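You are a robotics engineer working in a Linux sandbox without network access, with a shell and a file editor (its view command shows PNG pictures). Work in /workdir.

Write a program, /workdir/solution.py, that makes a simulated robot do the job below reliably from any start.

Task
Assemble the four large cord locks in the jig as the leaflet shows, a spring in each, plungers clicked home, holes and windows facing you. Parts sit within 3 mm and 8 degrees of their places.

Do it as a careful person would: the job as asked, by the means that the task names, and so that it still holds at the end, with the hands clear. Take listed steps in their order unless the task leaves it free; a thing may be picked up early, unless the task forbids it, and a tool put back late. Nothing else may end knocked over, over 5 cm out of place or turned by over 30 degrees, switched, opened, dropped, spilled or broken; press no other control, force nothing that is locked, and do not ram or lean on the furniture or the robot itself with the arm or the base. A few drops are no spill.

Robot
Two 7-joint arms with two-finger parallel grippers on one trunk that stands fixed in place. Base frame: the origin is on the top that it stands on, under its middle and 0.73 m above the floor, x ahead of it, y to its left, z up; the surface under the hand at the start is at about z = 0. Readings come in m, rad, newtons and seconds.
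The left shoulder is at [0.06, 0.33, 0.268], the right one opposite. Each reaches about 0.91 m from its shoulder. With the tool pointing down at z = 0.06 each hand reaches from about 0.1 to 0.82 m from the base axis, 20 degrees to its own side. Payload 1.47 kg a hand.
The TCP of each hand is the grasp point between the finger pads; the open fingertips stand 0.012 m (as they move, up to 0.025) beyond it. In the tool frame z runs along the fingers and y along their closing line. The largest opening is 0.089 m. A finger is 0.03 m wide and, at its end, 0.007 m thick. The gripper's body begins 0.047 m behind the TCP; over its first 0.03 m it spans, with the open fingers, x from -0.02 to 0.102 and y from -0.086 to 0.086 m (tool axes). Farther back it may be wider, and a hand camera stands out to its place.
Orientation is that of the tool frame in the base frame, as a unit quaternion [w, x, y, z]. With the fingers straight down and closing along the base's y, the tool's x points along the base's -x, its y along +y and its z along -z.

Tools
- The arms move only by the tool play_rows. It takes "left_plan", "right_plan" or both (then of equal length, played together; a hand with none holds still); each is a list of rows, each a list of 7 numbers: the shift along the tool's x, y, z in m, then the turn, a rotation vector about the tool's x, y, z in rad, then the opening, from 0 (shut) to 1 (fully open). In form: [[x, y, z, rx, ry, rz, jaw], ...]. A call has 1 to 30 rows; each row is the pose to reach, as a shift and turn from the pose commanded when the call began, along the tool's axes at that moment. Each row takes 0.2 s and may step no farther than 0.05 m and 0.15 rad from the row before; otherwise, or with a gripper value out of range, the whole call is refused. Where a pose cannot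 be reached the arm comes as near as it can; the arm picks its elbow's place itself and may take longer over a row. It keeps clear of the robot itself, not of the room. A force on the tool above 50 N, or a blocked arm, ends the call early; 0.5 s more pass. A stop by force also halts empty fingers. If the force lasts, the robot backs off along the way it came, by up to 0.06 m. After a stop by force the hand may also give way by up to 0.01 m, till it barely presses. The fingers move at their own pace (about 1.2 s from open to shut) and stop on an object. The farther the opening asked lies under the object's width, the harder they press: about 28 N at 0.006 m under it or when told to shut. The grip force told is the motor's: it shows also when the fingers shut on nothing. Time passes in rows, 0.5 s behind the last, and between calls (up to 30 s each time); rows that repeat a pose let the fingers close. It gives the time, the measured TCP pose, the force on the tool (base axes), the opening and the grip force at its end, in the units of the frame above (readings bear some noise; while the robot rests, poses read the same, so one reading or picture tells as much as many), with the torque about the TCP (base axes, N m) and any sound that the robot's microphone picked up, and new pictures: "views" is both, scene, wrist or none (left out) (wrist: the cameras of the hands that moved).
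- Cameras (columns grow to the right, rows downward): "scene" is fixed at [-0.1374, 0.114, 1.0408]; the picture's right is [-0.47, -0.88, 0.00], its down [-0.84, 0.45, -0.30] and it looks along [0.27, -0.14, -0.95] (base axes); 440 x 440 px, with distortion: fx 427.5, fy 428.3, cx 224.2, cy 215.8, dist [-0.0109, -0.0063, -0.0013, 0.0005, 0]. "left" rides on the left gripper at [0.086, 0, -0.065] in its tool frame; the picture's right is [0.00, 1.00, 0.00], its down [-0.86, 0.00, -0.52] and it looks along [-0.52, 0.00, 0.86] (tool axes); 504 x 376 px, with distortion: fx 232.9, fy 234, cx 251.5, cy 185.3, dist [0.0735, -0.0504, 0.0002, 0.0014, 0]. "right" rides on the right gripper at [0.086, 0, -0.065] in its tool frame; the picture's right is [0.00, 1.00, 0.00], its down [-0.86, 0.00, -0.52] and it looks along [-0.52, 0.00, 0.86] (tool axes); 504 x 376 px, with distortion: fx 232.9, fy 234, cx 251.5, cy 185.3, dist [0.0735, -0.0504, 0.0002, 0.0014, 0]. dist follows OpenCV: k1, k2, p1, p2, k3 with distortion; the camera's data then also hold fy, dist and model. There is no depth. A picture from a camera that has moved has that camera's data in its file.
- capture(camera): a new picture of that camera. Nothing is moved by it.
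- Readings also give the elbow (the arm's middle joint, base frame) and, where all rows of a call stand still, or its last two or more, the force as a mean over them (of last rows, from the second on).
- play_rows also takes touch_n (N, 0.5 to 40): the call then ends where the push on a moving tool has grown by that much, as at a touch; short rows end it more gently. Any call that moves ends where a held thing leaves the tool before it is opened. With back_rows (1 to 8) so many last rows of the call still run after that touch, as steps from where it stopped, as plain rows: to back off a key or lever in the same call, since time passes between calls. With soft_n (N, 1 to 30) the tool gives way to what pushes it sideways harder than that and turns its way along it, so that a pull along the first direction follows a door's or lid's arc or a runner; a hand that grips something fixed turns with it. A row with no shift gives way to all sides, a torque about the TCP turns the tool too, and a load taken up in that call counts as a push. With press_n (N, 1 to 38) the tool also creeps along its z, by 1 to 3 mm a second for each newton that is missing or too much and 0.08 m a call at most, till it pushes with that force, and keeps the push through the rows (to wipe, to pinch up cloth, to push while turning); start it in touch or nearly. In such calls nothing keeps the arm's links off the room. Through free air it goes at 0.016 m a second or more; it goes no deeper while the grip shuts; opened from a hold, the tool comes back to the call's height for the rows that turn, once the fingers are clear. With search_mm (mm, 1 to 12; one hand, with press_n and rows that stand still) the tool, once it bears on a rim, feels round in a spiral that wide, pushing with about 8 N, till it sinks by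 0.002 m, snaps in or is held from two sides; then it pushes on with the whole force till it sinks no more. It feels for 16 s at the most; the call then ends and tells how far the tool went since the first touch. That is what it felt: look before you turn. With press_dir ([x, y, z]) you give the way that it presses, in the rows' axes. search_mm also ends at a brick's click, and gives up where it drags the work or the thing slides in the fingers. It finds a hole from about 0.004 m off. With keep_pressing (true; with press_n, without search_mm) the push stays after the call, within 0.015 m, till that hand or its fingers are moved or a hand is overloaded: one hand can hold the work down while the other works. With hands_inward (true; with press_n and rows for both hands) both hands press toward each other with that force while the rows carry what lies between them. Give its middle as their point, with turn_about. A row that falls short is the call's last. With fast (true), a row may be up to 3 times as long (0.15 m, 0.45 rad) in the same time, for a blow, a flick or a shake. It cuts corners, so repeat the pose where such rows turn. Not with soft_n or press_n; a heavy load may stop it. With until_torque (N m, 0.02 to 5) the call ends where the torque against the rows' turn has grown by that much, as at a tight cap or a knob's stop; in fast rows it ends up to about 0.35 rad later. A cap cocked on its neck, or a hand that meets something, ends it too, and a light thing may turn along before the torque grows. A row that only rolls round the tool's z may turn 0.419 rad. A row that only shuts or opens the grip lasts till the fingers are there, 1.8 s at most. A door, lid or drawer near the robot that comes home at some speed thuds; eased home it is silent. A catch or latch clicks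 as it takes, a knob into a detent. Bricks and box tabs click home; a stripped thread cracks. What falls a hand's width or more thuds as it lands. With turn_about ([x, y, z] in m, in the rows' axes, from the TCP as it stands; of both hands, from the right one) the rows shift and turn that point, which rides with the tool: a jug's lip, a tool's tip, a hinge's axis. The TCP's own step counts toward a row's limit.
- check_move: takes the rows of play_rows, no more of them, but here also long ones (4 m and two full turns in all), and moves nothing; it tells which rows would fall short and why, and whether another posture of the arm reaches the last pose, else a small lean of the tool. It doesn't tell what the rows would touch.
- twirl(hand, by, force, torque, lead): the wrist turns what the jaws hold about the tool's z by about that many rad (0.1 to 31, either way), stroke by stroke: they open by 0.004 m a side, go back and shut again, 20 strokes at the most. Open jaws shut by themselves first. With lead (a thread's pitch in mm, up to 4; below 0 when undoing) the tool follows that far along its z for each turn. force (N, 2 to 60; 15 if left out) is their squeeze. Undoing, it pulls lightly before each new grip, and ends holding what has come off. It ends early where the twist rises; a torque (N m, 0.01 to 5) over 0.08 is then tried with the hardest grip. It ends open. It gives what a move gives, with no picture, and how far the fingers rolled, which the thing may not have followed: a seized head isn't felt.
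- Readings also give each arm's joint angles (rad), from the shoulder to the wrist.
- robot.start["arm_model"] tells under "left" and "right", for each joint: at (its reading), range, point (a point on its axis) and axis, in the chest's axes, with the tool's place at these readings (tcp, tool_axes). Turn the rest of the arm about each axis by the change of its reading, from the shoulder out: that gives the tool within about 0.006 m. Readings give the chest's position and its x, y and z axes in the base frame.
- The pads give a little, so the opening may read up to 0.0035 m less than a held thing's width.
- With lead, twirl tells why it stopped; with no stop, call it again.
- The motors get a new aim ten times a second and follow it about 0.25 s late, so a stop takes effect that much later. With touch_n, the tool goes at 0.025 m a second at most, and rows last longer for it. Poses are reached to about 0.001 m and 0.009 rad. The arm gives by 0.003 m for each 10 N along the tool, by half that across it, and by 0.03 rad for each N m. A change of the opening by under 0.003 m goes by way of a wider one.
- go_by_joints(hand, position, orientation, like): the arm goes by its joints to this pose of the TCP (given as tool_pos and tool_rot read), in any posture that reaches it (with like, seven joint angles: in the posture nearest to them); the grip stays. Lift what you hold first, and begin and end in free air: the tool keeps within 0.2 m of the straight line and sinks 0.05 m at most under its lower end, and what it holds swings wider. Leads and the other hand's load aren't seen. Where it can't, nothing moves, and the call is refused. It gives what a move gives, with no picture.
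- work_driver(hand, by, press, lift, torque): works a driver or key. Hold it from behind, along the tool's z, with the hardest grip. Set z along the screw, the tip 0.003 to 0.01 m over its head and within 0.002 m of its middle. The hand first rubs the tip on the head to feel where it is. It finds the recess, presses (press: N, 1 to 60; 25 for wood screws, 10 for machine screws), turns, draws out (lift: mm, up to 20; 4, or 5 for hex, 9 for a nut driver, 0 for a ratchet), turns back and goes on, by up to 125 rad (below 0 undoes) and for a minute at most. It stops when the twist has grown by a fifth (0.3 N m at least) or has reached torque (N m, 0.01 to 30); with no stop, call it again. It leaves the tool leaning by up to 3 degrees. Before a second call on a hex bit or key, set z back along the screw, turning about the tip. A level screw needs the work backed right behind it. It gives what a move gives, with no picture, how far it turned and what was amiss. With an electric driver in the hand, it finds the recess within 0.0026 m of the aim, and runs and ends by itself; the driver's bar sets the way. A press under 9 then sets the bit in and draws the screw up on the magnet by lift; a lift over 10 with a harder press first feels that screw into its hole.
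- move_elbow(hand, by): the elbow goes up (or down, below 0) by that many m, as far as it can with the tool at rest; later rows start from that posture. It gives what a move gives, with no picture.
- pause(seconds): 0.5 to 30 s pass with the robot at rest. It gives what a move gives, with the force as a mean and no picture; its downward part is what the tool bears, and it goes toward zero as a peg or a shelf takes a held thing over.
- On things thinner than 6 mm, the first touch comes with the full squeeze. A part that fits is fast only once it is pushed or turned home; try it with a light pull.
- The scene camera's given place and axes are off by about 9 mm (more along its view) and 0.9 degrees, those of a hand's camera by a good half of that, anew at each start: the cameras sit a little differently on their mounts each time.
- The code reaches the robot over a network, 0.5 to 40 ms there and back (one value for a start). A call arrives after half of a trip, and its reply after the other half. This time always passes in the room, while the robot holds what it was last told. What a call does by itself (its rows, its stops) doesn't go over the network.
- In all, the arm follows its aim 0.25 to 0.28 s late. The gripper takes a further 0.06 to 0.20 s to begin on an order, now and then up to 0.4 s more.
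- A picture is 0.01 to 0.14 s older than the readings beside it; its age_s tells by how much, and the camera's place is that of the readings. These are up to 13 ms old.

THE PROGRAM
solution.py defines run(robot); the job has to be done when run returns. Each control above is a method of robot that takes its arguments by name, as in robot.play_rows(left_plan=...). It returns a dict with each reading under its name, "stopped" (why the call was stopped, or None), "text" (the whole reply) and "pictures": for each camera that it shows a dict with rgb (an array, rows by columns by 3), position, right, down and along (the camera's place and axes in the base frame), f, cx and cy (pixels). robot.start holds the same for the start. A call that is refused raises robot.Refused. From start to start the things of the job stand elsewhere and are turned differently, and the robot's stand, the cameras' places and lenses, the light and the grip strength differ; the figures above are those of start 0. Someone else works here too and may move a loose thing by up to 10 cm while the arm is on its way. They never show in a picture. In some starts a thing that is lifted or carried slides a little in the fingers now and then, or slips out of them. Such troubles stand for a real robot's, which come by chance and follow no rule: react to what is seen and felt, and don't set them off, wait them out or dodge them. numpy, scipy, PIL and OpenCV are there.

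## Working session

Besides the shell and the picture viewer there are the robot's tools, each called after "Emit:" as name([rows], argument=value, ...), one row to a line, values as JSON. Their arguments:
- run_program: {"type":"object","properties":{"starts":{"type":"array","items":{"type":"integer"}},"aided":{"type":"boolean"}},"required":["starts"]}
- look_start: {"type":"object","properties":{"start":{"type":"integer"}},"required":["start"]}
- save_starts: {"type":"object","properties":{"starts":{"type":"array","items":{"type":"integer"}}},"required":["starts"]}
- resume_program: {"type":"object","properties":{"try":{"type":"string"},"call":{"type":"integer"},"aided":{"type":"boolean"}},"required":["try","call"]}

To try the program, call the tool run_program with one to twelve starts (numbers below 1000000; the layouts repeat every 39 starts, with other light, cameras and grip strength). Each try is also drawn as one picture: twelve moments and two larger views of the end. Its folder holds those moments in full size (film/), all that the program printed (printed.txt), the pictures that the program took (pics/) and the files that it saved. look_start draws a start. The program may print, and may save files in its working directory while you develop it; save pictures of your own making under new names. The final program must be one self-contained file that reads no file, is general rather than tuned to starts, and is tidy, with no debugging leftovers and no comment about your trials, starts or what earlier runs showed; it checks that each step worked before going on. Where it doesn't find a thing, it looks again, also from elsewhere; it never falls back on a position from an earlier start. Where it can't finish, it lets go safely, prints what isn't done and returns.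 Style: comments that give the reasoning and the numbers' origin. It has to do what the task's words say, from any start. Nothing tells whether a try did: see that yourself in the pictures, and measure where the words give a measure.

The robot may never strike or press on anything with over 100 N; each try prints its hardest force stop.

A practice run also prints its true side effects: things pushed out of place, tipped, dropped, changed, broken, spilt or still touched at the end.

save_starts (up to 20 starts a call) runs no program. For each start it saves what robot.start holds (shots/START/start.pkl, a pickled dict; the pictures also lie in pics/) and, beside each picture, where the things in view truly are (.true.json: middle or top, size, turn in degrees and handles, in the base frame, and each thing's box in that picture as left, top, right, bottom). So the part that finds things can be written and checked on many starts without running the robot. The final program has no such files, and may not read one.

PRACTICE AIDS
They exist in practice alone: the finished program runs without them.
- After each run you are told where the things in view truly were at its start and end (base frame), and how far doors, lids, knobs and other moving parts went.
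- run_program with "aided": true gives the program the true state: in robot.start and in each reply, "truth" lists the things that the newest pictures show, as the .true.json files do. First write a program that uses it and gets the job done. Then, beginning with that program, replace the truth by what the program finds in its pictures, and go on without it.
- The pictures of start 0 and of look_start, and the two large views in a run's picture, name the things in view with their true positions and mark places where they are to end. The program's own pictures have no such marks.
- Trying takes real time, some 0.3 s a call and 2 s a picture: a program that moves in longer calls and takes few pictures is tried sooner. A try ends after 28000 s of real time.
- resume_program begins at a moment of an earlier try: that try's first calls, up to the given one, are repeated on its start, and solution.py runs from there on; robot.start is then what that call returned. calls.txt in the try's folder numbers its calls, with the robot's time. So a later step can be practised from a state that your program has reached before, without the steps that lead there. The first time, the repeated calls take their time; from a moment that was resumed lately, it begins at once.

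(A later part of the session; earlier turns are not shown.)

```bash
cd /workdir; cat src/f_arm.py src/g_move.py src/e_study.py
```

```text
# ---------------------------------------------------------------- moving an arm

class Setback(Exception):
    """A step did not work out; it may be tried again."""


class OutOfSight(Setback):
    """No camera can be brought close to the part."""


class DeadEnd(Setback):
    """Trying again would not help."""


CLEAR_HEIGHT = 0.056  # 10 mm above a finished lock, the tallest thing in the work area
LOOK_HEIGHT = 0.031   # the fingertips pass over the jig and over any loose part
HIGH = 0.33           # the fingertips pass over the leaflet and the stock
HANG = 0.012          # no part stands out farther from the fingers
ROW_SHIFT, ROW_TURN = 0.045, 0.14  # just under the limits for one row
CARRY_SHIFT = 0.025                # slower with a part, so that one that slips out does not roll far
GENTLE_TOUCH = 3.5                 # N; the force reading's noise is about 0.7 N


class Arm:
    """One arm. Rows are relative to the pose last commanded, so that pose is kept here."""

    def __init__(self, robot, side):
        self.robot, self.side, self.base = robot, side, ARM_BASES[side]
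        model = robot.start["arm_model"][side]
        self.roll_sense = -np.sign(np.dot(model["axis"][6], model["tool_axes"][2]))
        self.mount = None          # the camera's mounting error, once it has been measured
        self.bias = np.zeros(3)    # from the told TCP to the one that the camera's place implies
        self.held = None           # the part in the fingers, in the tool frame
        self.grip_pitch = 0.0      # the hand's pitch when it took that part
        self.note(robot.start)
        self.jaw = min(self.opening, MAX_OPENING)
        self.take_measured_pose()

    def note(self, reply):
        self.reply = reply
        told = np.array(reply[f"{self.side}_tool_pos"])
        if self.side in reply["pictures"]:
            self.bias = View(reply["pictures"][self.side]).tool_place - told
        self.place = told + self.bias
        self.axes = Rotation.from_quat(np.roll(reply[f"{self.side}_tool_rot"], -1)).as_matrix()
        self.opening, self.joints = reply[f"{self.side}_opening"], np.array(reply[f"{self.side}_joint angles"])

    def take_measured_pose(self):
        """After a stop the robot commands the pose that it has come to."""
        self.pose = pose_of(self.place, self.axes)
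        middle = bearing(self.place - self.base) + np.pi + self.roll_sense * self.joints[6]
        self.pose[3] = middle + wrap(self.pose[3] - middle)
        self.aim_axes, self.trim = self.axes, np.zeros(3)

    @property
    def grips(self):
        """Do the fingers press on something? They are never told to shut on each other."""
        return self.reply[f"{self.side}_grip_force"] > 1.5

    @property
    def clear_height(self):
        return CLEAR_HEIGHT + (HANG if self.held else 0)

    def unwrapped(self, poses):
        """The wrist cannot turn the camera past the side of the arm's own base: count yaw from there."""
        azimuth = bearing(poses[..., :3] - self.base)
        poses = poses.copy()
        poses[..., 3] = azimuth + (poses[..., 3] - azimuth) % (2 * np.pi)
        return poses

    def posture(self, poses):
        """For the arm with its elbow straight up: the elbow, the wrist, and whether it is at ease there.

        Close to a joint's limit, or with the wrist straight, the robot would swing its elbow far out
        and down. check_move has the last word on reach.
        """
        axes = tool_axes(poses)
        along, shoulder = axes[..., 2], self.base + 0.268 * UP
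        offset = heading(bearing(poses[:, :3] - self.base))
        for _ in range(6):  # the tool's axis passes 76 mm beside the wrist, on the side to which the forearm points
            wrist = poses[:, :3] - 0.247 * along - 0.076 * unit(offset)
            span, out = np.linalg.norm(wrist - shoulder, axis=1), heading(bearing(wrist - shoulder))
            slope = (np.arcsin((wrist - shoulder)[:, 2] / span)
                     - np.arccos(np.clip((span ** 2 + FOREARM ** 2 - UPPER_ARM ** 2) / (2 * span * FOREARM), -1, 1)))
            to_wrist, roll_axis = (np.cos(s)[:, None] * out + np.sin(s)[:, None] * UP for s in (slope, slope - 12.8 * DEG))
            offset = roll_axis - dot(roll_axis, along)[:, None] * along
        at_ease = ((span > 0.145) & (span < 0.635) & (wrist[:, 2] > 0.08) & (out[:, 0] > -0.9)
                   & (angle_between(np.cross(UP, out), np.cross(roll_axis, along)) < 100 * DEG)  # joint 5
                   & (np.abs(angle_between(roll_axis, along) - 95 * DEG) < 75 * DEG)             # joint 6
                   & (angle_between(offset, axes[..., 0]) < 165 * DEG))                          # joint 7
        return wrist - FOREARM * to_wrist, wrist, at_ease

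    def raise_elbow(self, slack=0.05):
        """The elbow sinks sideways from move to move, unless it is put back now and then."""
        elbow, _, at_ease = self.posture(self.pose[None])
        if at_ease[0] and level_distance(elbow[0], self.reply[f"{self.side}_elbow"]) > slack:
            self.note(self.robot.move_elbow(hand=self.side, by=0.3))

    def unwind_shoulder(self):
        """Turn joints 1 and 3 back against each other. With the elbow over the shoulder the hand stays put."""
        like = [wrap(self.joints[0] + self.joints[2]), 0, 0, *self.joints[3:]]
        with contextlib.suppress(self.robot.Refused):
            self.note(self.robot.go_by_joints(hand=self.side, position=self.reply[f"{self.side}_tool_pos"],
                                              orientation=self.reply[f"{self.side}_tool_rot"], like=like))
            self.take_measured_pose()

    def effort(self, poses):
        """Roughly the number of rows that it takes to get to these poses."""
        change = self.unwrapped(poses) - self.pose
        return np.maximum(np.linalg.norm(change[:, :3], axis=1) / ROW_SHIFT,
                          np.linalg.norm(change[:, 3:], axis=1) / ROW_TURN)

    # Paths are arrays of poses, one to a row.

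    def leg(self, start, end, swing=False):
        """A straight leg, or one that swings round the base. It ends gently: a hard stop overshoots by 3 mm."""
        ends = np.array([start, end])
        length = np.linalg.norm(end[:3] - start[:3])
        if swing:
            radius, azimuth = level_distance(ends, self.base), bearing(ends[:, :3] - self.base)
            ends[:, 0], ends[:, 1] = radius, azimuth
            length = np.linalg.norm((ends[1, :3] - ends[0, :3]) * [1, radius.max(), 1])
        rows = max(length / (CARRY_SHIFT if self.held else ROW_SHIFT), np.linalg.norm(end[3:] - start[3:]) / ROW_TURN)
        if rows < 1e-4:
            return np.zeros((0, 5))
        steps = np.r_[0.4, np.ones(int(np.ceil(max(rows - 1.4, 0)))), 0.55, 0.28, 0.12, 0.05]
        path = ends[0] + (np.cumsum(steps) / steps.sum())[:, None] * (ends[1] - ends[0])
        if swing:
            path[:, :2] = (self.base + path[:, :1] * heading(path[:, 1]))[:, :2]
        return path

    def plan(self, path):
        shifts = (path[:, :3] - self.pose[:3]) @ self.aim_axes
        turns = turn_vector(self.aim_axes.T @ tool_axes(path))
        for i in range(1, len(turns)):  # past half a turn, keep counting the same way round
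            if np.linalg.norm(turns[i] - turns[i - 1]) > np.pi:
                turns[i] -= 2 * np.pi * unit(turns[i])
        return {f"{self.side}_plan": np.c_[shifts, turns, np.full(len(path), self.jaw / MAX_OPENING)].tolist()}

    def can_follow(self, path):
        sparse = path[np.unique(np.linspace(0, len(path) - 1, 30).round().astype(int))]
        return "every row is in reach" in self.robot.check_move(**self.plan(sparse))

    def follow(self, path, look=False, **options):
        """Play the path, with a picture at its end if asked; False if it was stopped or fell short."""
        pieces = np.array_split(path, -(-len(path) // 30))
        for piece in pieces:
            views = "wrist" if look and piece is pieces[-1] else "none"
            self.note(self.robot.play_rows(**self.plan(piece), views=views, **options))
            self.pose, self.aim_axes = piece[-1].copy(), tool_axes(piece[-1])
            astray = (np.linalg.norm(self.place - self.pose[:3]) > 8 * MM
                      or np.linalg.norm(turn_vector(self.axes.T @ self.aim_axes)) > 3 * DEG)
            if self.reply["stopped"] or astray:
                self.take_measured_pose()
            if self.held and not self.grips:
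                raise Setback(f"the {self.held} slipped out of the fingers")
            if self.reply["stopped"] or astray:
                return False
        return True

    def straight(self, goal, **options):
        """A short straight move. With touch_n the robot goes slowly by itself, so it needs no easing."""
        goal = shifted(goal, self.trim)
        goal[3] = self.pose[3] + wrap(goal[3] - self.pose[3])
        if "touch_n" in options:
            rows = max(np.linalg.norm(goal[:3] - self.pose[:3]) / 0.005, np.linalg.norm(goal[3:] - self.pose[3:]) / ROW_TURN)
            return self.follow(np.linspace(self.pose, goal, int(rows) + 2)[1:], **options)
        return self.follow(np.array([*self.leg(self.pose, goal), goal]), **options)

    def feel_for(self, goal):
        """Go down to `goal` or to a touch; tell how far above the goal that ended.

        The force reading has spikes and a move may end short, so an early end counts only the second time.
        """
        for _ in range(2):
            untouched = self.straight(goal, touch_n=GENTLE_TOUCH)
            if self.place[2] < goal[2] + 1.5 * MM:
                break
            if untouched:
                self.learn_trim()
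        return self.place[2] - goal[2]

    def learn_trim(self):
        """A move ends about 0.5 mm off at random; what goes beyond that stays, and can be aimed off."""
        error = self.pose[:3] - self.trim - self.place
        self.trim = self.trim + error * np.maximum(0.3, 1 - 0.7 * MM / (np.abs(error) + 1e-9))

    def set_jaw(self, opening, look=False):
        self.jaw = min(opening, MAX_OPENING)
        self.follow(self.pose[None], look)

    def lift(self):
        """Get clear of all that stands on the bench; tell whether the hand rose."""
        before, goal = self.pose[2], raised(self.pose, self.jaw, self.clear_height)
        if goal[2] > before + 1 * MM:
            self.follow(np.array([*self.leg(self.pose, goal), goal]))
        return self.pose[2] > before + 1 * MM

    def view(self):
        """The picture that came with the last move, or else a new one."""
        if self.side not in self.reply["pictures"]:
            self.follow(self.pose[None], look=True)
        view = View(self.reply["pictures"][self.side], self.mount, self.opening)
        if self.mount is None:
            self.mount = calibrate([view])
        return view


class Mover:
    """Gets either hand about the bench, with the other one out of its way."""

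    def __init__(self, robot):
        self.robot = robot
        self.arms = [Arm(robot, side) for side in ARM_BASES]  # once the jig is found, the nearer one is first
        self.bench = None

    @property
    def main(self):
        return self.arms[0]

    def stands_well(self, arm, poses):
        """At which of these poses is the arm at ease, and clear of the stock, the wall and the rest of the robot?"""
        elbow, wrist, at_ease = arm.posture(poses)
        clear = self.bench.distance_from_back(np.linspace(elbow, wrist, 4)).min(0) > LINK_RADIUS
        # Where the hand leans, the robot swings the elbow out to that side.
        swung = elbow - 0.3 * at_height(tool_axes(poses)[..., 2], 0)
        clear &= self.bench.to_jig(swung)[:, 0] < self.bench.WALL - 0.12
        # check_move refuses to bring the forearm closer than this to the pole or to the other arm.
        forearm = np.linspace(arm.base, wrist, 12)
        clear &= level_distance(forearm, np.zeros(3)).min(0) > 0.11
        return at_ease & clear & (level_distance(forearm, arm.base * [1, -1, 1]).min(0) > 0.15)

    def room(self, arm, poses, opening, ignoring=None):
        """The hand's clearance at each pose; below zero where the arm cannot stand well."""
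        room, possible = np.full(len(poses), -1.0), self.stands_well(arm, poses)
        if possible.any():
            room[possible] = self.bench.clearance(poses[possible], opening, ignoring)
        return room

    def route(self, arm, goal, opening):
        """A path to `goal` that is clear of obstacles, or None: up, across (by way of a detour), down."""
        start, end = raised(np.array([arm.pose, goal]), opening, arm.clear_height)
        if arm.effort(goal[None])[0] < 1:
            start, end = arm.pose, goal
        margin = min(8 * MM, self.bench.clearance(np.array([start, end]), opening).min() - 1 * MM)

        azimuths = bearing(np.array([start, end])[:, :3] - arm.base)
        options = grid([0.25, 0.32, 0.39, 0.46], np.linspace(azimuths.min() - 0.4, azimuths.max() + 0.4, 7),
                       [max(start[2], end[2]), HIGH], np.linspace(start[3], end[3], 3), [0.0])
        vias = np.c_[(arm.base + options[:, :1] * heading(options[:, 1]))[:, :2], options[:, 2:]]
        vias = vias[np.abs(vias[:, 3] - options[:, 1] - np.pi) < np.pi - 20 * DEG]
        detour = np.linalg.norm(vias[:, :3] - start[:3], axis=1) + np.linalg.norm(vias[:, :3] - end[:3], axis=1)
        for stops in itertools.chain([[start, end]], ([start, via, end] for via in vias[np.argsort(detour)])):
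            across = np.concatenate([arm.leg(a, b, swing=True) for a, b in zip(stops, stops[1:])] + [[end]])
            between = np.concatenate([across, (across[1:] + across[:-1]) / 2])
            awkward = ~self.stands_well(arm, across)
            if awkward[np.argmin(awkward):].sum() <= 1 and self.bench.clearance(between, opening).min() >= margin:
                return np.concatenate([arm.leg(arm.pose, start), across, arm.leg(end, goal)])
        return None

    def travel(self, arm, goals, opening=None, below=None, look=True):
        """Go to the first of the goals that is in reach (with its pose `below`); tell which, or None."""
        if not len(goals):
            return None
        for other in self.arms:
            if other is not arm:
                self.park(other)
        if abs(arm.joints[2]) > 100 * DEG and not arm.held:
            self.unwind(arm)
        return self.move(arm, goals, opening, below, look)

    def move(self, arm, goals, opening=None, below=None, look=False):
        opening = arm.jaw if opening is None else opening
        refused = np.zeros((0, 5))
        arm.raise_elbow()
        for i, goal in enumerate(arm.unwrapped(goals)):
            if (np.abs(refused - goal) < [0.025, 0.025, 0.025, 25 * DEG, 5 * DEG]).all(1).any():
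                continue
            path = self.route(arm, goal, max(opening, arm.opening))
            if path is not None:
                beyond = [] if below is None else [np.r_[below[i, :3], goal[3:]]]
                if arm.can_follow(np.array([*path, *beyond, goal])):
                    arm.jaw, arm.trim = opening, np.zeros(3)
                    self.play(arm, np.array([*path, goal]), look)
                    arm.learn_trim()
                    return i
            refused = np.vstack([refused, goal])
            if len(refused) == 3 and arm.lift():  # the trouble may be the way out, not the goals
                return self.move(arm, goals, opening, below, look)
            if len(refused) >= 10:
                break
        return None

    def play(self, arm, path, look):
        """An elbow that is long enough to swing against the wall is put back every four rows."""
        near_wall = self.bench.to_jig(arm.base)[0] + UPPER_ARM + LINK_RADIUS > self.bench.WALL
        pieces = np.array_split(path, -(-len(path) // 4) if near_wall else 1)
        for piece in pieces:
            if not arm.follow(piece, look and piece is pieces[-1]):
                raise Setback(f"the {arm.side} arm was stopped on its way")
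            if piece is not pieces[-1]:
                arm.raise_elbow(slack=0.03)

    def move_high(self, arm, azimuths, heights=(HIGH,)):
        """Raise the hand to 0.425 m from the arm's base: the elbow is then right over the shoulder."""
        options = grid(azimuths * DEG, heights, np.arange(12) * 30 * DEG)
        places = arm.base + 0.425 * heading(options[:, 0]) + options[:, 1:2] * UP
        goals = np.c_[places, options[:, 2], np.zeros(len(options))]
        goals = goals[self.room(arm, goals, arm.opening) > 15 * MM]
        return self.move(arm, goals[np.argsort(arm.effort(goals) + 50 * (HIGH - goals[:, 2]))]) is not None

    def unwind(self, arm):
        """Joints 1 and 3 wind up as the elbow passes over the shoulder, till their limits force it down sideways."""
        if self.move_high(arm, np.arange(-60, 61, 15)):
            arm.raise_elbow()
            arm.unwind_shoulder()

    def park(self, arm):
        """High up and well to its own side, where it is out of the other arm's way."""
        outward = np.sign(arm.base[1])
        if outward * arm.place[1] < 0.5 or arm.place[2] < 0.24:
            self.move_high(arm, outward * np.array([45, 60, 75]), [HIGH, 0.25])


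def resting_axes(kind):
    """The ways in which a part can come to rest, upright first. A shell can also lean on its rim or lie on a hole."""
    if kind is not SHELL:
        return [UP, *heading(np.arange(18) * 10 * DEG)]
    return [UP, -UP] + [np.sin(tilt * DEG) * way + np.cos(tilt * DEG) * UP
                        for tilt in (35, 100) for way in heading(np.arange(12) * 30 * DEG)]


class Look:
    """One picture of a part, with the part's best place in it for each way that it might rest."""

    def __init__(self, scene, seen, weight):
        self.scene, self.seen = scene, seen
        self.weight = weight / (1 + np.exp(-seen.belief))
        self.direction = bearing(seen.centre - scene.view.place)
        ways = [replace(Part.resting(seen.kind, axis, seen.floor), tone=seen.tone) for axis in resting_axes(seen.kind)]
        fits, self.options = zip(*(scene.slide([way], seen.centre, 4 * MM) for way in ways))
        self.fits = np.array(fits) + [scene.mouth_fit(option) for option in self.options]
        self.fits[0] += 0.05  # parts are set out upright


class Study:
    """Close looks at one part from several sides, and what they say together."""

    # A plunger's window is seen best from a little aside: head-on, reflections inside it mislead. Light from one
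    # side shifts the fitted outline, which turns the window one way at one end and the other way at the other.
    WINDOW_VIEWS = np.array([33, -33, 213, 147]) * DEG

    def __init__(self, part):
        self.part, self.looks = part, []
        self.hole_score = self.end_score = 0.0

    @property
    def directions(self):
        return np.array([look.direction for look in self.looks])

    @property
    def sure_of_colour(self):
        return self.part.kind is SPRING or abs(self.part.tone) > 0.15

    @property
    def suffices(self):
        """Is the part known well enough to be put in? In a tight place, two views of a window will do."""
        return self.sure_of_colour and len(self.wanted()) <= 2 * (self.part.kind is PLUNGER)

    def add(self, scene, weight=1.0):
        """Take in another picture. False if it does not show the part about where it should be."""
        seen = scene.identify(self.part.centre)
        if self.looks and seen.kind is not self.part.kind:
            same = scene.best(self.part.kind, self.part.centre, 8 * MM)
            if seen.belief > max(same.belief + sum(look.seen.belief for look in self.looks), 3):
                self.looks = []  # it had been taken for the wrong kind
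            else:
                seen = same
        if seen.belief < -3:
            return False
        self.looks.append(Look(scene, seen, weight))
        way = np.argmax(sum(min(look.weight, 1) * look.fits for look in self.looks))
        sightings = [(look.scene, look.scene.refined(look.options[way])) for look in self.looks]
        # Across the line of sight a picture is about three times as exact as along it.
        weights = [look.weight * (np.eye(3) - 0.9 * np.outer(sight, sight)) for look, sight in zip(self.looks, heading(self.directions))]
        centre = np.linalg.solve(sum(weights), sum(w @ part.centre for w, (_, part) in zip(weights, sightings)))
        clearest = max(self.looks, key=lambda look: look.seen.belief)
        belief = sum(look.seen.belief + 2 for look in self.looks) - 2  # each has the odds against any one spot, about 7 to 1
        self.part = replace(clearest.options[way], centre=centre, belief=CERTAIN if belief >= 3 else belief,
                            tone=sum(look.seen.tone for look in self.looks))
        if seen.kind is not SPRING and self.part.upright:
            self.part.hole, self.hole_score = self.find_hole(sightings)
        if seen.kind is PLUNGER:
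            self.tell_ends(sightings)
        return True

    @staticmethod
    def find_hole(sightings):
        yaws = np.arange(180) * DEG
        scores = np.array([scene.hole_fits(part, heading(yaws)) for scene, part in sightings])
        power = 3 if sightings[0][1].kind is SHELL else 2  # one plain sight of it outweighs several faint ones
        total = np.linalg.norm(np.maximum(scores, 0), power, axis=0)
        best = np.argmax(total)
        offsets = wrap(yaws - yaws[best], np.pi)
        crest = np.maximum(total - 0.8 * total[best], 1e-9) * (np.abs(offsets) < 12 * DEG)
        return heading(yaws[best] + crest @ offsets / crest.sum()), total[best]

    def tell_ends(self, sightings):
        """Turn the plunger end for end if its ends say so. On one that stands, the window's height has a say too."""
        self.end_score = sum(scene.end_evidence(part) for scene, part in sightings)
        if self.part.upright:
            _, inverted = self.find_hole([(scene, replace(part, axis=-UP)) for scene, part in sightings])
            self.end_score += 3 * (self.hole_score - inverted) + 0.3
        if self.end_score < 0:
            self.part = replace(self.part, axis=-self.part.axis, hole=None)

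    def wanted(self):
        """The directions from one of which another look is needed."""
        part, taken, both_ways = self.part, self.directions, np.array([0, np.pi])

        def lacking(directions, leeway, period):
            return directions[(np.abs(wrap(directions[:, None] - taken, period)) > leeway).all(1)]

        if not self.looks and (part.hole is None or not part.upright):
            return np.arange(24) * 15 * DEG
        if self.looks and (part.belief < CERTAIN or not self.sure_of_colour):
            return taken[-1] + np.pi / 2 + both_ways
        if part.kind is PLUNGER and part.upright:
            return lacking(bearing(part.hole) + self.WINDOW_VIEWS, 17 * DEG, 2 * np.pi)
        if part.kind is SHELL and part.upright:
            if self.hole_score > 0.58:  # shading and highlights give up to 0.45
                return np.zeros(0)
            return both_ways + (bearing(part.hole) if self.hole_score > 0.42 or not self.looks else taken[-1] + 70 * DEG)
        if part.kind is PLUNGER and part.lying and abs(self.end_score) < 0.5:
            return bearing(part.axis) + both_ways
        return lacking(taken[0] + np.pi / 2 + both_ways, 45 * DEG, np.pi)
```

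```bash
cd /workdir; cat src/e_bench.py src/e_see.py; cat n12.py n10.py
```

```text
# ---------------------------------------------------------------- the map of the bench

@dataclass(eq=False)
class Nest:
    number: int
    colour: str
    centre: np.ndarray
    parts: dict = field(default_factory=dict)    # what is in it, or may be, by kind
    unchecked: set = field(default_factory=set)  # the kinds of these that no picture has yet shown in place

    def part_in_place(self, kind):
        centre = at_height(self.centre, FOOT_IN_JIG[kind] + kind.height / 2)
        return Part(kind, centre, belief=1.0, floor=FOOT_IN_JIG[kind], tone=1.0 if self.colour == "beige" else -1.0)

    def expect(self, kind):
        self.parts[kind] = self.part_in_place(kind)
        self.unchecked.add(kind)

    def has(self, kind):
        return kind in self.parts and kind not in self.unchecked


class Bench:
    """Where the jig, the parts and the obstacles are. Obstacles are kept as balls (x, y, z, r)."""

    # The leaflet stands 0.16 m or more behind the jig, leaning back by 1 in 2. Cartons and spools
    # begin 0.26 m behind the jig, and all of it is lower than 0.29 m. Then comes the wall.
    LEAFLET_FOOT, LEAFLET_HALF_WIDTH, LEAFLET_SLOPE = 0.16, 0.215, 0.5
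    STOCK_FRONT, STOCK_HEIGHT, WALL = 0.26, 0.29, 0.39
    # The lock parts are set out in this area; a stray may be 0.1 m beyond it. To the right of it
    # lie the buckles of the next station.
    AREA_FRONT, AREA_RIGHT, AREA_LEFT, STRAY = -0.25, -0.365, 0.37, 0.1

    def __init__(self, centre, yaw):
        self.parts = []
        self.leaflet_foot = self.LEAFLET_FOOT
        self.nests = [Nest(i + 1, colour, centre) for i, colour in enumerate(LOCK_COLOURS)]
        self.place_jig(centre, yaw)

    def place_jig(self, centre, yaw):
        self.centre, self.yaw, self.axes = centre, yaw, turn(yaw * UP)
        for i, nest in enumerate(self.nests):
            nest.centre = self.from_jig([0, (1.5 - i) * NEST_PITCH, 0])

    def from_jig(self, points):
        return self.centre + np.asarray(points) @ self.axes.T

    def to_jig(self, points):
        return (points - self.centre) @ self.axes

    def add(self, part):
        """Enter a part in place of whatever was thought to be there."""
        self.forget(part)
        self.parts.append(part)
        ahead, left, _ = self.to_jig(part.centre)
        if abs(left) < self.LEAFLET_HALF_WIDTH and part.belief >= CERTAIN:  # a part that is in sight is not under the leaflet
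            self.leaflet_foot = max(self.leaflet_foot, min(ahead + 0.025, 0.2))

    def forget(self, part):
        self.parts = [other for other in self.parts if not other.overlaps(part)]

    def take_out(self, part):
        """A hand has taken the part, from the bench or from a nest."""
        self.forget(part)
        for nest in self.nests:
            if part.kind in nest.parts and part.overlaps(nest.parts[part.kind]):
                del nest.parts[part.kind]

    def fixed_balls(self, ground):
        """The top at the height `ground` is left out: grasps keep off it as they keep off the bench."""
        def slab(size, ahead=0.0, left=0.0):
            x, y = (np.linspace(-s / 2, s / 2, int(s / 0.004) + 2) for s in size[:2])
            return grid(x + ahead, y + left, [size[2]], [0.0])

        tab_middle = (JIG_SIZE[1] + TAB_SIZE[1]) / 2
        leaflet = grid([0.0], np.linspace(-1, 1, 22) * (self.LEAFLET_HALF_WIDTH - 0.01),
                       np.arange(0.04, 0.275, 0.02), [0.01])
        leaflet[:, 0] = self.leaflet_foot + 0.011 + self.LEAFLET_SLOPE * leaflet[:, 2]
        balls = np.concatenate([slab(JIG_SIZE), slab(TAB_SIZE, left=tab_middle), slab(TAB_SIZE, left=-tab_middle),
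                                slab(BLOCK_SIZE, ahead=BLOCK_BEHIND_JIG), leaflet])
        balls = np.c_[self.from_jig(balls[:, :3]), balls[:, 3]][balls[:, 2] != ground]
        heights = np.arange(0.0, 0.3, 0.02)
        columns = [grid(base[:1], base[1:2], heights, [0.052]) for base in ARM_BASES.values()]
        flanges = [np.c_[base + 0.056 * heading(np.arange(40) * 9 * DEG) + 0.004 * UP, np.full(40, 0.008)]
                   for base in ARM_BASES.values()]
        pole = [grid([0.0], [0.0], heights, [0.025]), [[0, 0, 0, POLE_FOOT_RADIUS]],
                grid([0.03, 0.045, 0.06], [-0.014, 0, 0.014], [0.1], [0.016])]  # with its plate
        return np.concatenate([balls, *columns, *flanges, *pole])

    def distance_from_back(self, points):
        """From the stock and the wall."""
        ahead, _, height = np.moveaxis(self.to_jig(points), -1, 0)
        return np.minimum(np.maximum(self.STOCK_FRONT - ahead, height - self.STOCK_HEIGHT), self.WALL - ahead)

    def clearance(self, poses, opening, ignoring=None):
        """The hand's distance from the nearest obstacle at each pose, counted up to 20 mm."""
        parts = self.parts + [part for nest in self.nests for part in nest.parts.values()]
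        balls = np.concatenate([self.fixed_balls(ignoring.ground if ignoring else 0.0)]
                               + [part.balls() for part in parts
                                  if part.belief > 0 and not (ignoring and part.overlaps(ignoring))])
        corners, axes, limit = hand_corners(poses, opening), tool_axes(poses), 0.02
        gap = np.minimum(self.distance_from_back(corners).min(1), np.where(corners[..., 2].min(1) > 0, limit, -limit))
        for (low, high), box in zip(hand_boxes(opening), np.split(corners, corners.shape[1] // 8, axis=1)):
            reach = limit + balls[:, 3:]
            near = balls[((balls[:, :3] > box.min((0, 1)) - reach) & (balls[:, :3] < box.max((0, 1)) + reach)).all(1)]
            if len(near):
                inside = (near[:, :3] - poses[:, None, :3]) @ axes
                outside = np.linalg.norm(inside - np.clip(inside, low, high), axis=-1)
                gap = np.minimum(gap, (outside - near[:, 3]).min(1))
        return gap

    def lock_boxes(self):
        """What stands in the nests, as (low, high) boxes in the jig's frame."""
        square = np.array([[-1, -1, 0], [1, 1, 0]]) * SHELL.radius
        return [self.to_jig(nest.centre) + square + np.outer([0, 1], UP) * max(FOOT_IN_JIG[kind] + kind.height for kind in nest.parts)
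                for nest in self.nests if nest.parts]

    def hides(self, camera, points):
        """Is the jig, a lock in it, the block or the robot in the line of sight?"""
        box = np.array([[-0.5, -0.5, 0], [0.5, 0.5, 1]])
        jig = np.array([box * JIG_SIZE, box * BLOCK_SIZE + [BLOCK_BEHIND_JIG, 0, 0], *self.lock_boxes()])
        robot = [[base - [0.05, 0.05, 0], base + [0.05, 0.05, 0.3]] for base in ARM_BASES.values()]
        robot += [[[-0.04, -0.04, 0], [0.04, 0.04, 0.1]], [[-0.1, -0.03, 0.09], [0.075, 0.03, 0.11]]]
        return (crosses_boxes(self.to_jig(camera), self.to_jig(points), jig)
                | crosses_boxes(camera, points, np.array(robot)))

    def beyond_area(self, points):
        """How far outside the area of the lock parts; below zero inside."""
        ahead, left, _ = np.moveaxis(self.to_jig(points), -1, 0)
        return np.max([self.AREA_FRONT - ahead, self.AREA_RIGHT - left, left - self.AREA_LEFT], axis=0)

    def is_open_bench(self, points, margin=0.0):
        """Could a loose part be here, this far from the jig, the block, the leaflet and the robot?"""
        ahead, left, _ = np.moveaxis(np.abs(self.to_jig(points)), -1, 0)
        behind = self.to_jig(points)[..., 0]
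        taken = (ahead < JIG_SIZE[0] / 2 + margin) & (left < JIG_SIZE[1] / 2 + margin)
        taken |= (ahead < TAB_SIZE[0] / 2 + margin) & (left < JIG_SIZE[1] / 2 + TAB_SIZE[1] + margin)
        taken |= (np.abs(behind - BLOCK_BEHIND_JIG) < BLOCK_SIZE[0] / 2 + margin) & (left < BLOCK_SIZE[1] / 2 + margin)
        taken |= behind > np.where(left < self.LEAFLET_HALF_WIDTH, 0.19, self.STOCK_FRONT) - margin
        taken |= level_distance(points, np.zeros(3)) < POLE_FOOT_RADIUS + margin
        for base in ARM_BASES.values():
            taken |= level_distance(points, base) < ARM_FOOT_RADIUS + margin
        return ~taken & (self.beyond_area(points) < self.STRAY)

    def has_floor(self, points, floor, margin=0.0):
        """Could a loose part rest here at this height: on the bench, on the block, on the jig or in a nest?"""
        if floor == 0:
            return self.is_open_bench(points, margin)
        local = self.to_jig(points)
        from_nests = np.min([level_distance(points, nest.centre) for nest in self.nests], axis=0)
        if floor == NEST_FLOOR:
            return from_nests < 6 * MM
        if floor == BLOCK_TOP:
            return (np.abs(local - [BLOCK_BEHIND_JIG, 0, 0])[..., :2] < BLOCK_SIZE[:2] / 2).all(-1)
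        return (np.abs(local)[..., :2] < JIG_SIZE[:2] / 2).all(-1) & (from_nests > NEST_RADIUS)


# ---------------------------------------------------------------- seeing parts

def neighbours(image, scale, step):
    """The image as it is one `step` (m, to the right and down) away; `scale` gives the pixels to a metre."""
    rows, columns = np.indices(scale.shape, np.float32)
    return cv2.remap(image, columns + float(step[0]) * scale, rows + float(step[1]) * scale, cv2.INTER_NEAREST,
                     borderMode=cv2.BORDER_REPLICATE)


def oddness(view, scale):
    """How much each pixel differs from those 3 to 9 mm away, in the direction where it differs least.

    Plain ground, soft shadows and straight edges all go on unchanged in some direction; small things do not.
    """
    sharp, soft = (cv2.GaussianBlur(view.logs, (0, 0), blur) for blur in (0.6, 0.9))
    leeway = cv2.morphologyEx(soft, cv2.MORPH_GRADIENT, np.ones((3, 3))) / 4  # for pixels right on an edge
    ground, thirds = np.dstack([soft, leeway.mean(-1)]), np.full(3, 1 / 3, np.float32)
    least = np.inf
    for way in heading(np.arange(16) * np.pi / 8):
        others = [neighbours(ground, scale, far * way) for far in (3 * MM, 6 * MM, 9 * MM)]
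        differences = (np.abs(sharp - other[..., :3]) @ thirds - other[..., 3] for other in others)
        least = np.minimum(least, sum(np.maximum(difference, 0) for difference in differences) / 3)
    return np.sqrt(cv2.GaussianBlur(least, (0, 0), 0.8))


def tone(body, ground):
    """About 0.35 for beige and -0.35 for black, from the log colours of a part and of the ground round it.

    Beige is warmer and lighter, but a glossy black part takes on some of the warmth of wood under it.
    """
    red, green, blue = np.median(body[body[:, 1] >= np.median(body[:, 1])], axis=0)
    warmth, light = np.percentile([ground[:, 0] - ground[:, 2], ground[:, 1]], 25, axis=1)
    return red - blue + 0.41 * green - 0.22 * warmth - 0.18 * light - 1.13


class Scene:
    """A hand camera's view, prepared for finding the loose parts that rest at the height `floor`."""

    RANGE = 0.3  # farther off, a spring is under 6 pixels wide

    def __init__(self, view, bench, floor=0.0):
        self.view, self.bench, self.floor = view, bench, floor
        drop = -view.rays(np.dstack(np.indices((view.height, view.width))[::-1]))[..., 2]
        self.scale = (view.focal[0] * np.maximum(drop, 0.05) / (view.place[2] - floor - 7 * MM)).astype(np.float32)
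        self.odd = oddness(view, self.scale)
        sharp, soft = (cv2.GaussianBlur(view.logs.mean(-1), (0, 0), blur) for blur in (0.5, 1.5))
        self.grain = cv2.GaussianBlur(np.abs(sharp - soft), (0, 0), 0.8) + 0.002
        corners = np.maximum(cv2.cornerMinEigenVal(sharp, 3), 0) ** 0.25
        self.busy = corners / (cv2.dilate(cv2.GaussianBlur(corners, (0, 0), 1.5), np.ones((21, 21))) + 0.05)
        # `clear` is 0 where the fingers or the top of the jig would hide a loose part.
        clear, slices = np.ones_like(self.odd), np.linspace(-0.5, 0.5, 9)  # slices, as the lens bends long edges
        solids = [view.from_tool(grid(*box.T)) for box in hand_boxes(view.opening)[:FINGER_BOXES]]
        if floor == 0:
            solids += [bench.from_jig(grid([-0.5, 0.5], pair, [1]) * JIG_SIZE) for pair in zip(slices, slices[1:])]
        for corners in solids:
            if ((corners - view.place) @ view.axes[:, 2] > 0.01).all():
                cv2.fillConvexPoly(clear, cv2.convexHull(view.project(corners).round().astype(np.int32)), 0)
        self.clear = cv2.erode(clear, np.ones((3, 3)), borderValue=0)

    def pixel_size(self, point):
        return np.linalg.norm(point - self.view.place, axis=-1).mean() / self.view.focal[0]

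    def ring(self, part, grown):
        return self.view.project(part.silhouette(self.view.place, grown).mean(-2))

    def mean(self, values, pixels, least=1e-3):
        """The mean over the pixels that are not hidden, of which there should be the share `least`."""
        shown = self.view.read(pixels, self.clear)
        return (values * shown).mean(-1) / np.maximum(shown.mean(-1), least)

    def trace(self, outline):
        """As the view's, but what a nest hides below its rim is put outside the picture."""
        pixels, normals = self.view.trace(outline)
        return np.where((outline[..., 0, 2:] < JIG_TOP) & (self.floor == NEST_FLOOR), -1, pixels), normals

    def support(self, outline, blur=1.4):
        pixels, normals = self.trace(outline)
        return self.mean(self.view.support(pixels, normals, blur), pixels, 0.55 if self.floor == NEST_FLOOR else 0.7)

    def mouth_fit(self, part):
        """How much better than by chance the picture draws a shell's mouth; 0 if that is turned away."""
        facing = part.kind is SHELL and part.axis @ unit(self.view.place - part.centre) > 0.2
        return self.support(part.mouth()) - 0.25 if facing else 0.0

    def fit(self, part):
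        """How well the part explains the picture, at each of its centres: 0 is not at all, 1 is very well."""
        edges = self.support(part.silhouette(self.view.place))
        if part.kind is not SPRING:
            return edges

        def level(grown, least):
            pixels = self.ring(part, grown)
            return self.mean(self.view.read(pixels, self.busy), pixels, least)

        # A spring has no clean edge: it is mainly a busy patch on plain ground.
        inside = 0.7 * level(-0.7 * MM, 0.7) + 0.3 * level(-2.3 * MM, 0.7)
        return edges + 2 * (inside - level(0.7 * MM + 2 * self.pixel_size(part.centre), 1e-3))

    def sweep(self, part, through, reach, step):
        """The three places near the line of sight through a point where the part fits best: (fit, part) of each."""
        camera = self.view.place
        sight = unit(through - camera)
        side, span = unit(np.cross(sight, UP) + 1e-9), np.arange(-reach, reach + step / 2, step)
        rays = through - camera + grid(span, span) @ [side, np.cross(sight, side)]
        centres = camera + rays * (part.centre[2] - camera[2]) / np.minimum(rays[:, 2:], -1e-6)
        scores = self.fit(replace(part, centre=centres))
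        return [(scores[i], replace(part, centre=centres[i])) for i in np.argsort(-scores)[:3]]

    def slide(self, options, through, reach):
        """The best of these parts by a coarse sweep, then fine ones: (fit, part)."""
        coarse = 2.4 * self.pixel_size(through)  # an edge is about twice that wide
        rough = sorted((found for option in options for found in self.sweep(option, through, reach, coarse)),
                       key=lambda found: -found[0])
        return max((self.sweep(part, part.centre, 0.7 * coarse, 0.23 * coarse)[0] for _, part in rough[:3]),
                   key=lambda found: found[0])

    def rate(self, part, fit):
        """Give the part its colour and its belief. The weights are logistic fits to labelled pictures."""
        view = self.view
        inner = np.concatenate([self.ring(part, -share * part.kind.radius) for share in (0.2, 0.4, 0.6)])
        outer = self.ring(part, 5 * MM)
        inner, outer = (pixels[view.read(pixels, self.clear) > 0.5] for pixels in (inner, outer))
        if min(len(inner) / 3, len(outer)) < 10 or not self.bench.has_floor(part.centre, self.floor, part.kind.radius - 3 * MM):
            return replace(part, belief=-np.inf)
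        body, ground = view.read(inner, view.logs), view.read(outer, view.logs)
        red, green, blue = np.median(body, axis=0)
        odd = np.percentile(view.read(inner, self.odd), 25)
        off_hue = abs(red - green - 0.55 * (green - blue))  # grey, beige and wood all lie on this line
        prior = -6 * (self.bench.beyond_area(part.centre) > 0) - 2 * (self.floor == BLOCK_TOP)  # its holes look like springs
        if part.kind is not SPRING:
            edges = 25 * self.support(part.silhouette(view.place), 0.7) + 3 * max(self.mouth_fit(part), 0)
            return replace(part, tone=tone(body, ground), belief=prior + edges + 47 * odd - 12 * off_hue - 17)
        # Steel wire is finely striped, a little bluer than any ground, and makes it about 30 % darker.
        stripes = np.log(np.percentile(view.read(inner, self.grain), 30) / np.percentile(view.read(outer, self.grain), 70))
        redder = np.clip(red - green - np.percentile(ground[:, 0] - ground[:, 1], 20), -0.08, 0.08)
        shade = 55 * redder + 13 * abs(green - np.median(ground[:, 1]) + 0.3) + 5 * off_hue
        return replace(part, belief=prior + 5.4 * fit + 1.7 * stripes - shade + 27 * odd - 9.7)

    def best(self, kind, point, reach):
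        """The likeliest part of this kind near `point`, standing or lying."""
        fit, part = self.slide([Part.resting(kind, UP, self.floor)], point, reach)
        if kind is not SHELL:
            lying = [Part.resting(kind, axis, self.floor) for axis in heading(np.arange(0, 180, 22.5) * DEG)]
            other_fit, other = self.slide(lying, point, min(reach, 7 * MM))
            if other_fit > fit + 0.1:  # one that lies along the line of sight looks much like one that stands
                fit, part = other_fit, other
        return self.rate(part, fit)

    def identify(self, point):
        """The likeliest part of any kind at `point`. The larger goes first, since bits of it look like the smaller."""
        if self.floor == NEST_FLOOR:
            return self.best(SHELL, point, 5 * MM)
        tried = []
        for kind, enough in ((SHELL, 0.5), (PLUNGER, 4), (SPRING, 4)):  # no smaller part scores so much as this kind
            tried.append(self.best(kind, point, 0.8 * kind.radius + 4 * MM))
            if tried[-1].belief > enough and self.covers(tried[-1], point, 0):
                return tried[-1]
        return max(tried, key=lambda part: part.belief - 6 * (not self.covers(part, point, 0)) - 2 * (part.kind is SPRING))

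    def refined(self, part):
        """The part with its outline fitted to a fraction of a pixel."""
        if part.kind is SPRING:
            return part
        with_bore = self.mouth_fit(part) > 0.1

        def moved(x):
            return replace(part, centre=part.centre + [*x[:2], 0], axis=turn(x[2] * UP) @ part.axis)

        def outline(x):
            return np.concatenate([moved(x).silhouette(self.view.place)] + ([moved(x).mouth()] if with_bore else []))

        shown = self.view.read(self.trace(outline(np.zeros(3)))[0], self.clear) > 0.5
        return moved(fit_outlines(lambda x: [(self.view, *self.view.trace(outline(x)[shown]))],
                                  np.zeros(3), [2 * MM, 2 * MM, 15 * DEG], (2, 1.5, 1.5)))

    def hole_fits(self, part, holes):
        """How well the picture draws the hole or window at the near end of each of these directions."""
        holes = holes * np.sign(holes @ (self.view.place - part.centre) + 1e-9)[:, None]
        edges, outward = part.hole_edges(holes)
        # A window's far edge counts little, as it runs together with the plunger's outline.
        fading, blurs = (0.3, (0.7, 1.4)) if part.kind is SHELL else (0.7, (0.7, 1.0))
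        facing = np.clip(outward @ unit(self.view.place - part.centre) / fading, 0, 1)
        pixels, normals = self.view.trace(edges)
        return self.mean(facing * sum(self.view.support(pixels, normals, blur) for blur in blurs) / 2, pixels, 0.7)

    def end_evidence(self, plunger):
        """Above 0 if the plunger is the way round that it is said to be, as the end in sight tells.

        The cap is smooth, the foot has a socket. The limits lie between the shading's slopes (a mm)
        that pictures of either end show; a black cap that faces up mirrors the lamps.
        """
        sight = unit(self.view.place - plunger.centre)
        facing = plunger.axis @ sight
        if abs(facing) < 0.4:
            return 0.0
        side = unit(np.cross(plunger.axis, sight) + 1e-9)
        disc = grid(*[np.arange(-5, 5.1, 0.5) * MM] * 2)
        disc = disc[np.linalg.norm(disc, axis=1) < 5.3 * MM] @ [side, np.cross(plunger.axis, side)]
        disc += plunger.centre + 9 * MM * np.sign(facing) * plunger.axis
        one, other = (self.view.read(self.view.project(disc + way * side), self.view.logs).mean(-1) for way in (-MM / 4, MM / 4))
        limit = 0.13 if plunger.colour == "black" and not plunger.lying else 0.065
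        return facing * np.log(limit / (2 * np.median(np.abs(one - other)) + 1e-3))

    def within_range(self, points):
        sight = points - self.view.place
        return ((np.linalg.norm(sight, axis=-1) < self.RANGE) & (unit(sight)[..., 2] < -0.3)
                & ~self.bench.hides(self.view.place, points))

    def shows(self, part, share=0.85):
        """Would this part be in sight, with so much of its outline?"""
        return self.within_range(part.centre) and self.view.read(self.ring(part, 0), self.clear).mean() > share

    def covers(self, part, point, margin=4 * MM):
        """Does this point fall on the part in the picture?"""
        sight = unit(point - self.view.place)
        return (np.linalg.norm(np.cross(part.balls()[:, :3] - point, sight), axis=1) < part.kind.radius + margin).any()

    def candidates(self):
        """Points over the floor, at a part's height, where something stands out; the plainest first."""
        view, near = self.view, np.clip(np.log2(self.scale / 900) / 1.5, 0, 1)
        odd = sum(share * cv2.GaussianBlur(self.odd * self.clear, (0, 0), blur) for share, blur in ((1 - near, 2), (near, 6)))
        ridge = np.max([neighbours(odd, self.scale, 12 * MM * way) + neighbours(odd, self.scale, -12 * MM * way)
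                        for way in heading(np.arange(12) * np.pi / 12)], axis=0) / 2
        rays = view.rays(peaks((odd - ridge) * self.clear, 11, 0.05)[:, ::-1])
        points = view.place + rays * (self.floor + 7 * MM - view.place[2]) / np.minimum(rays[:, 2:], -1e-6)
        return points[self.within_range(points) & self.bench.has_floor(points, self.floor)]

    def parts(self):
        """All that may be a part."""
        found = []
        for point in self.candidates()[:30]:
            if not any(part.belief > 0 and self.covers(part, point) for part in found):
                found.append(self.identify(point))
        found.sort(key=lambda part: -part.kind.radius * 1e4 * (part.belief > 0.5) - part.belief)
        kept = []
        for part in found:
            if part.belief > -4 and not any(self.covers(other, part.centre) for other in kept):
                kept.append(part)
        # One that is half hidden is worth a closer look, but no more than that.
        return [part if self.shows(part) else replace(part, belief=min(part.belief, 0)) for part in kept if self.shows(part, 0.55)]
from ld import *
def f(r):
    o=[]
    for _,i,e in ents(r):
        if 'inspect' in e['tag'] and ('check_spring' in e['tag'] or 'check_shell' in e['tag']):
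            b=Bench(*e['jig']); nest=b.nests[e['nest']-1]; t=true_part(e,'spring',nest.centre)
            e['pic']['truth']=[]; o.append((r,i,e,'empty' if t is None else 'up' if t['tilt']%177<4 else 'leans',t))
    return o
R=[x for o in pmap(f,[p.split('/')[-2] for p in sorted(glob.glob('runs/0[23][0-9]*/')) if glob.glob(p+'log*.pkl')]) for x in o]
pickle.dump(R,open('bores.pkl','wb'))
import collections; print(collections.Counter((x[3],LOCK_COLOURS[x[2]['nest']-1]) for x in R))
rows=[]
for cls,col in (('empty','beige'),('leans','beige'),('empty','black'),('leans','black')):
    X=[x for x in R if x[3]==cls and LOCK_COLOURS[x[2]['nest']-1]==col]; X=[X[k] for k in np.linspace(0,len(X)-1,9).astype(int)]
    rows.append(np.hstack([label(crop(vw(x[2]),at_height(Bench(*x[2]['jig']).nests[x[2]['nest']-1].centre,.031),.012,140,.55),x[0][-3:]) for x in X]))
cv2.imwrite('v/a.png',np.vstack(rows))
from ld import *
def f(r):
    o=[]
    for _,i,e in ents(r):
        if 'check_spring' in e['tag'] and 'inspect' in e['tag']:
            b=Bench(*e['jig']); nest=b.nests[e['nest']-1]; t=true_part(e,'spring',nest.centre); s=see_spring(vw(e),nest)
            o.append((r[1:],i,nest.colour,t and t['tilt'],s and ('up' if s.upright else 'leans'), s and t and round(wrap(bearing(s.axis)/DEG-t['yaw'],180))))
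    return o
R=[x for o in pmap(f,[p.split('/')[-2] for p in sorted(glob.glob('runs/02[0-9]*/')) if glob.glob(p+'log*.pkl')]) for x in o]
ok=lambda x: x[4]==(None if x[3] is None else 'up' if x[3] in (0,1,2,3,178,179,180) else 'leans')
print(len(R),sum(map(ok,R))); print([x for x in R if not ok(x)])
```

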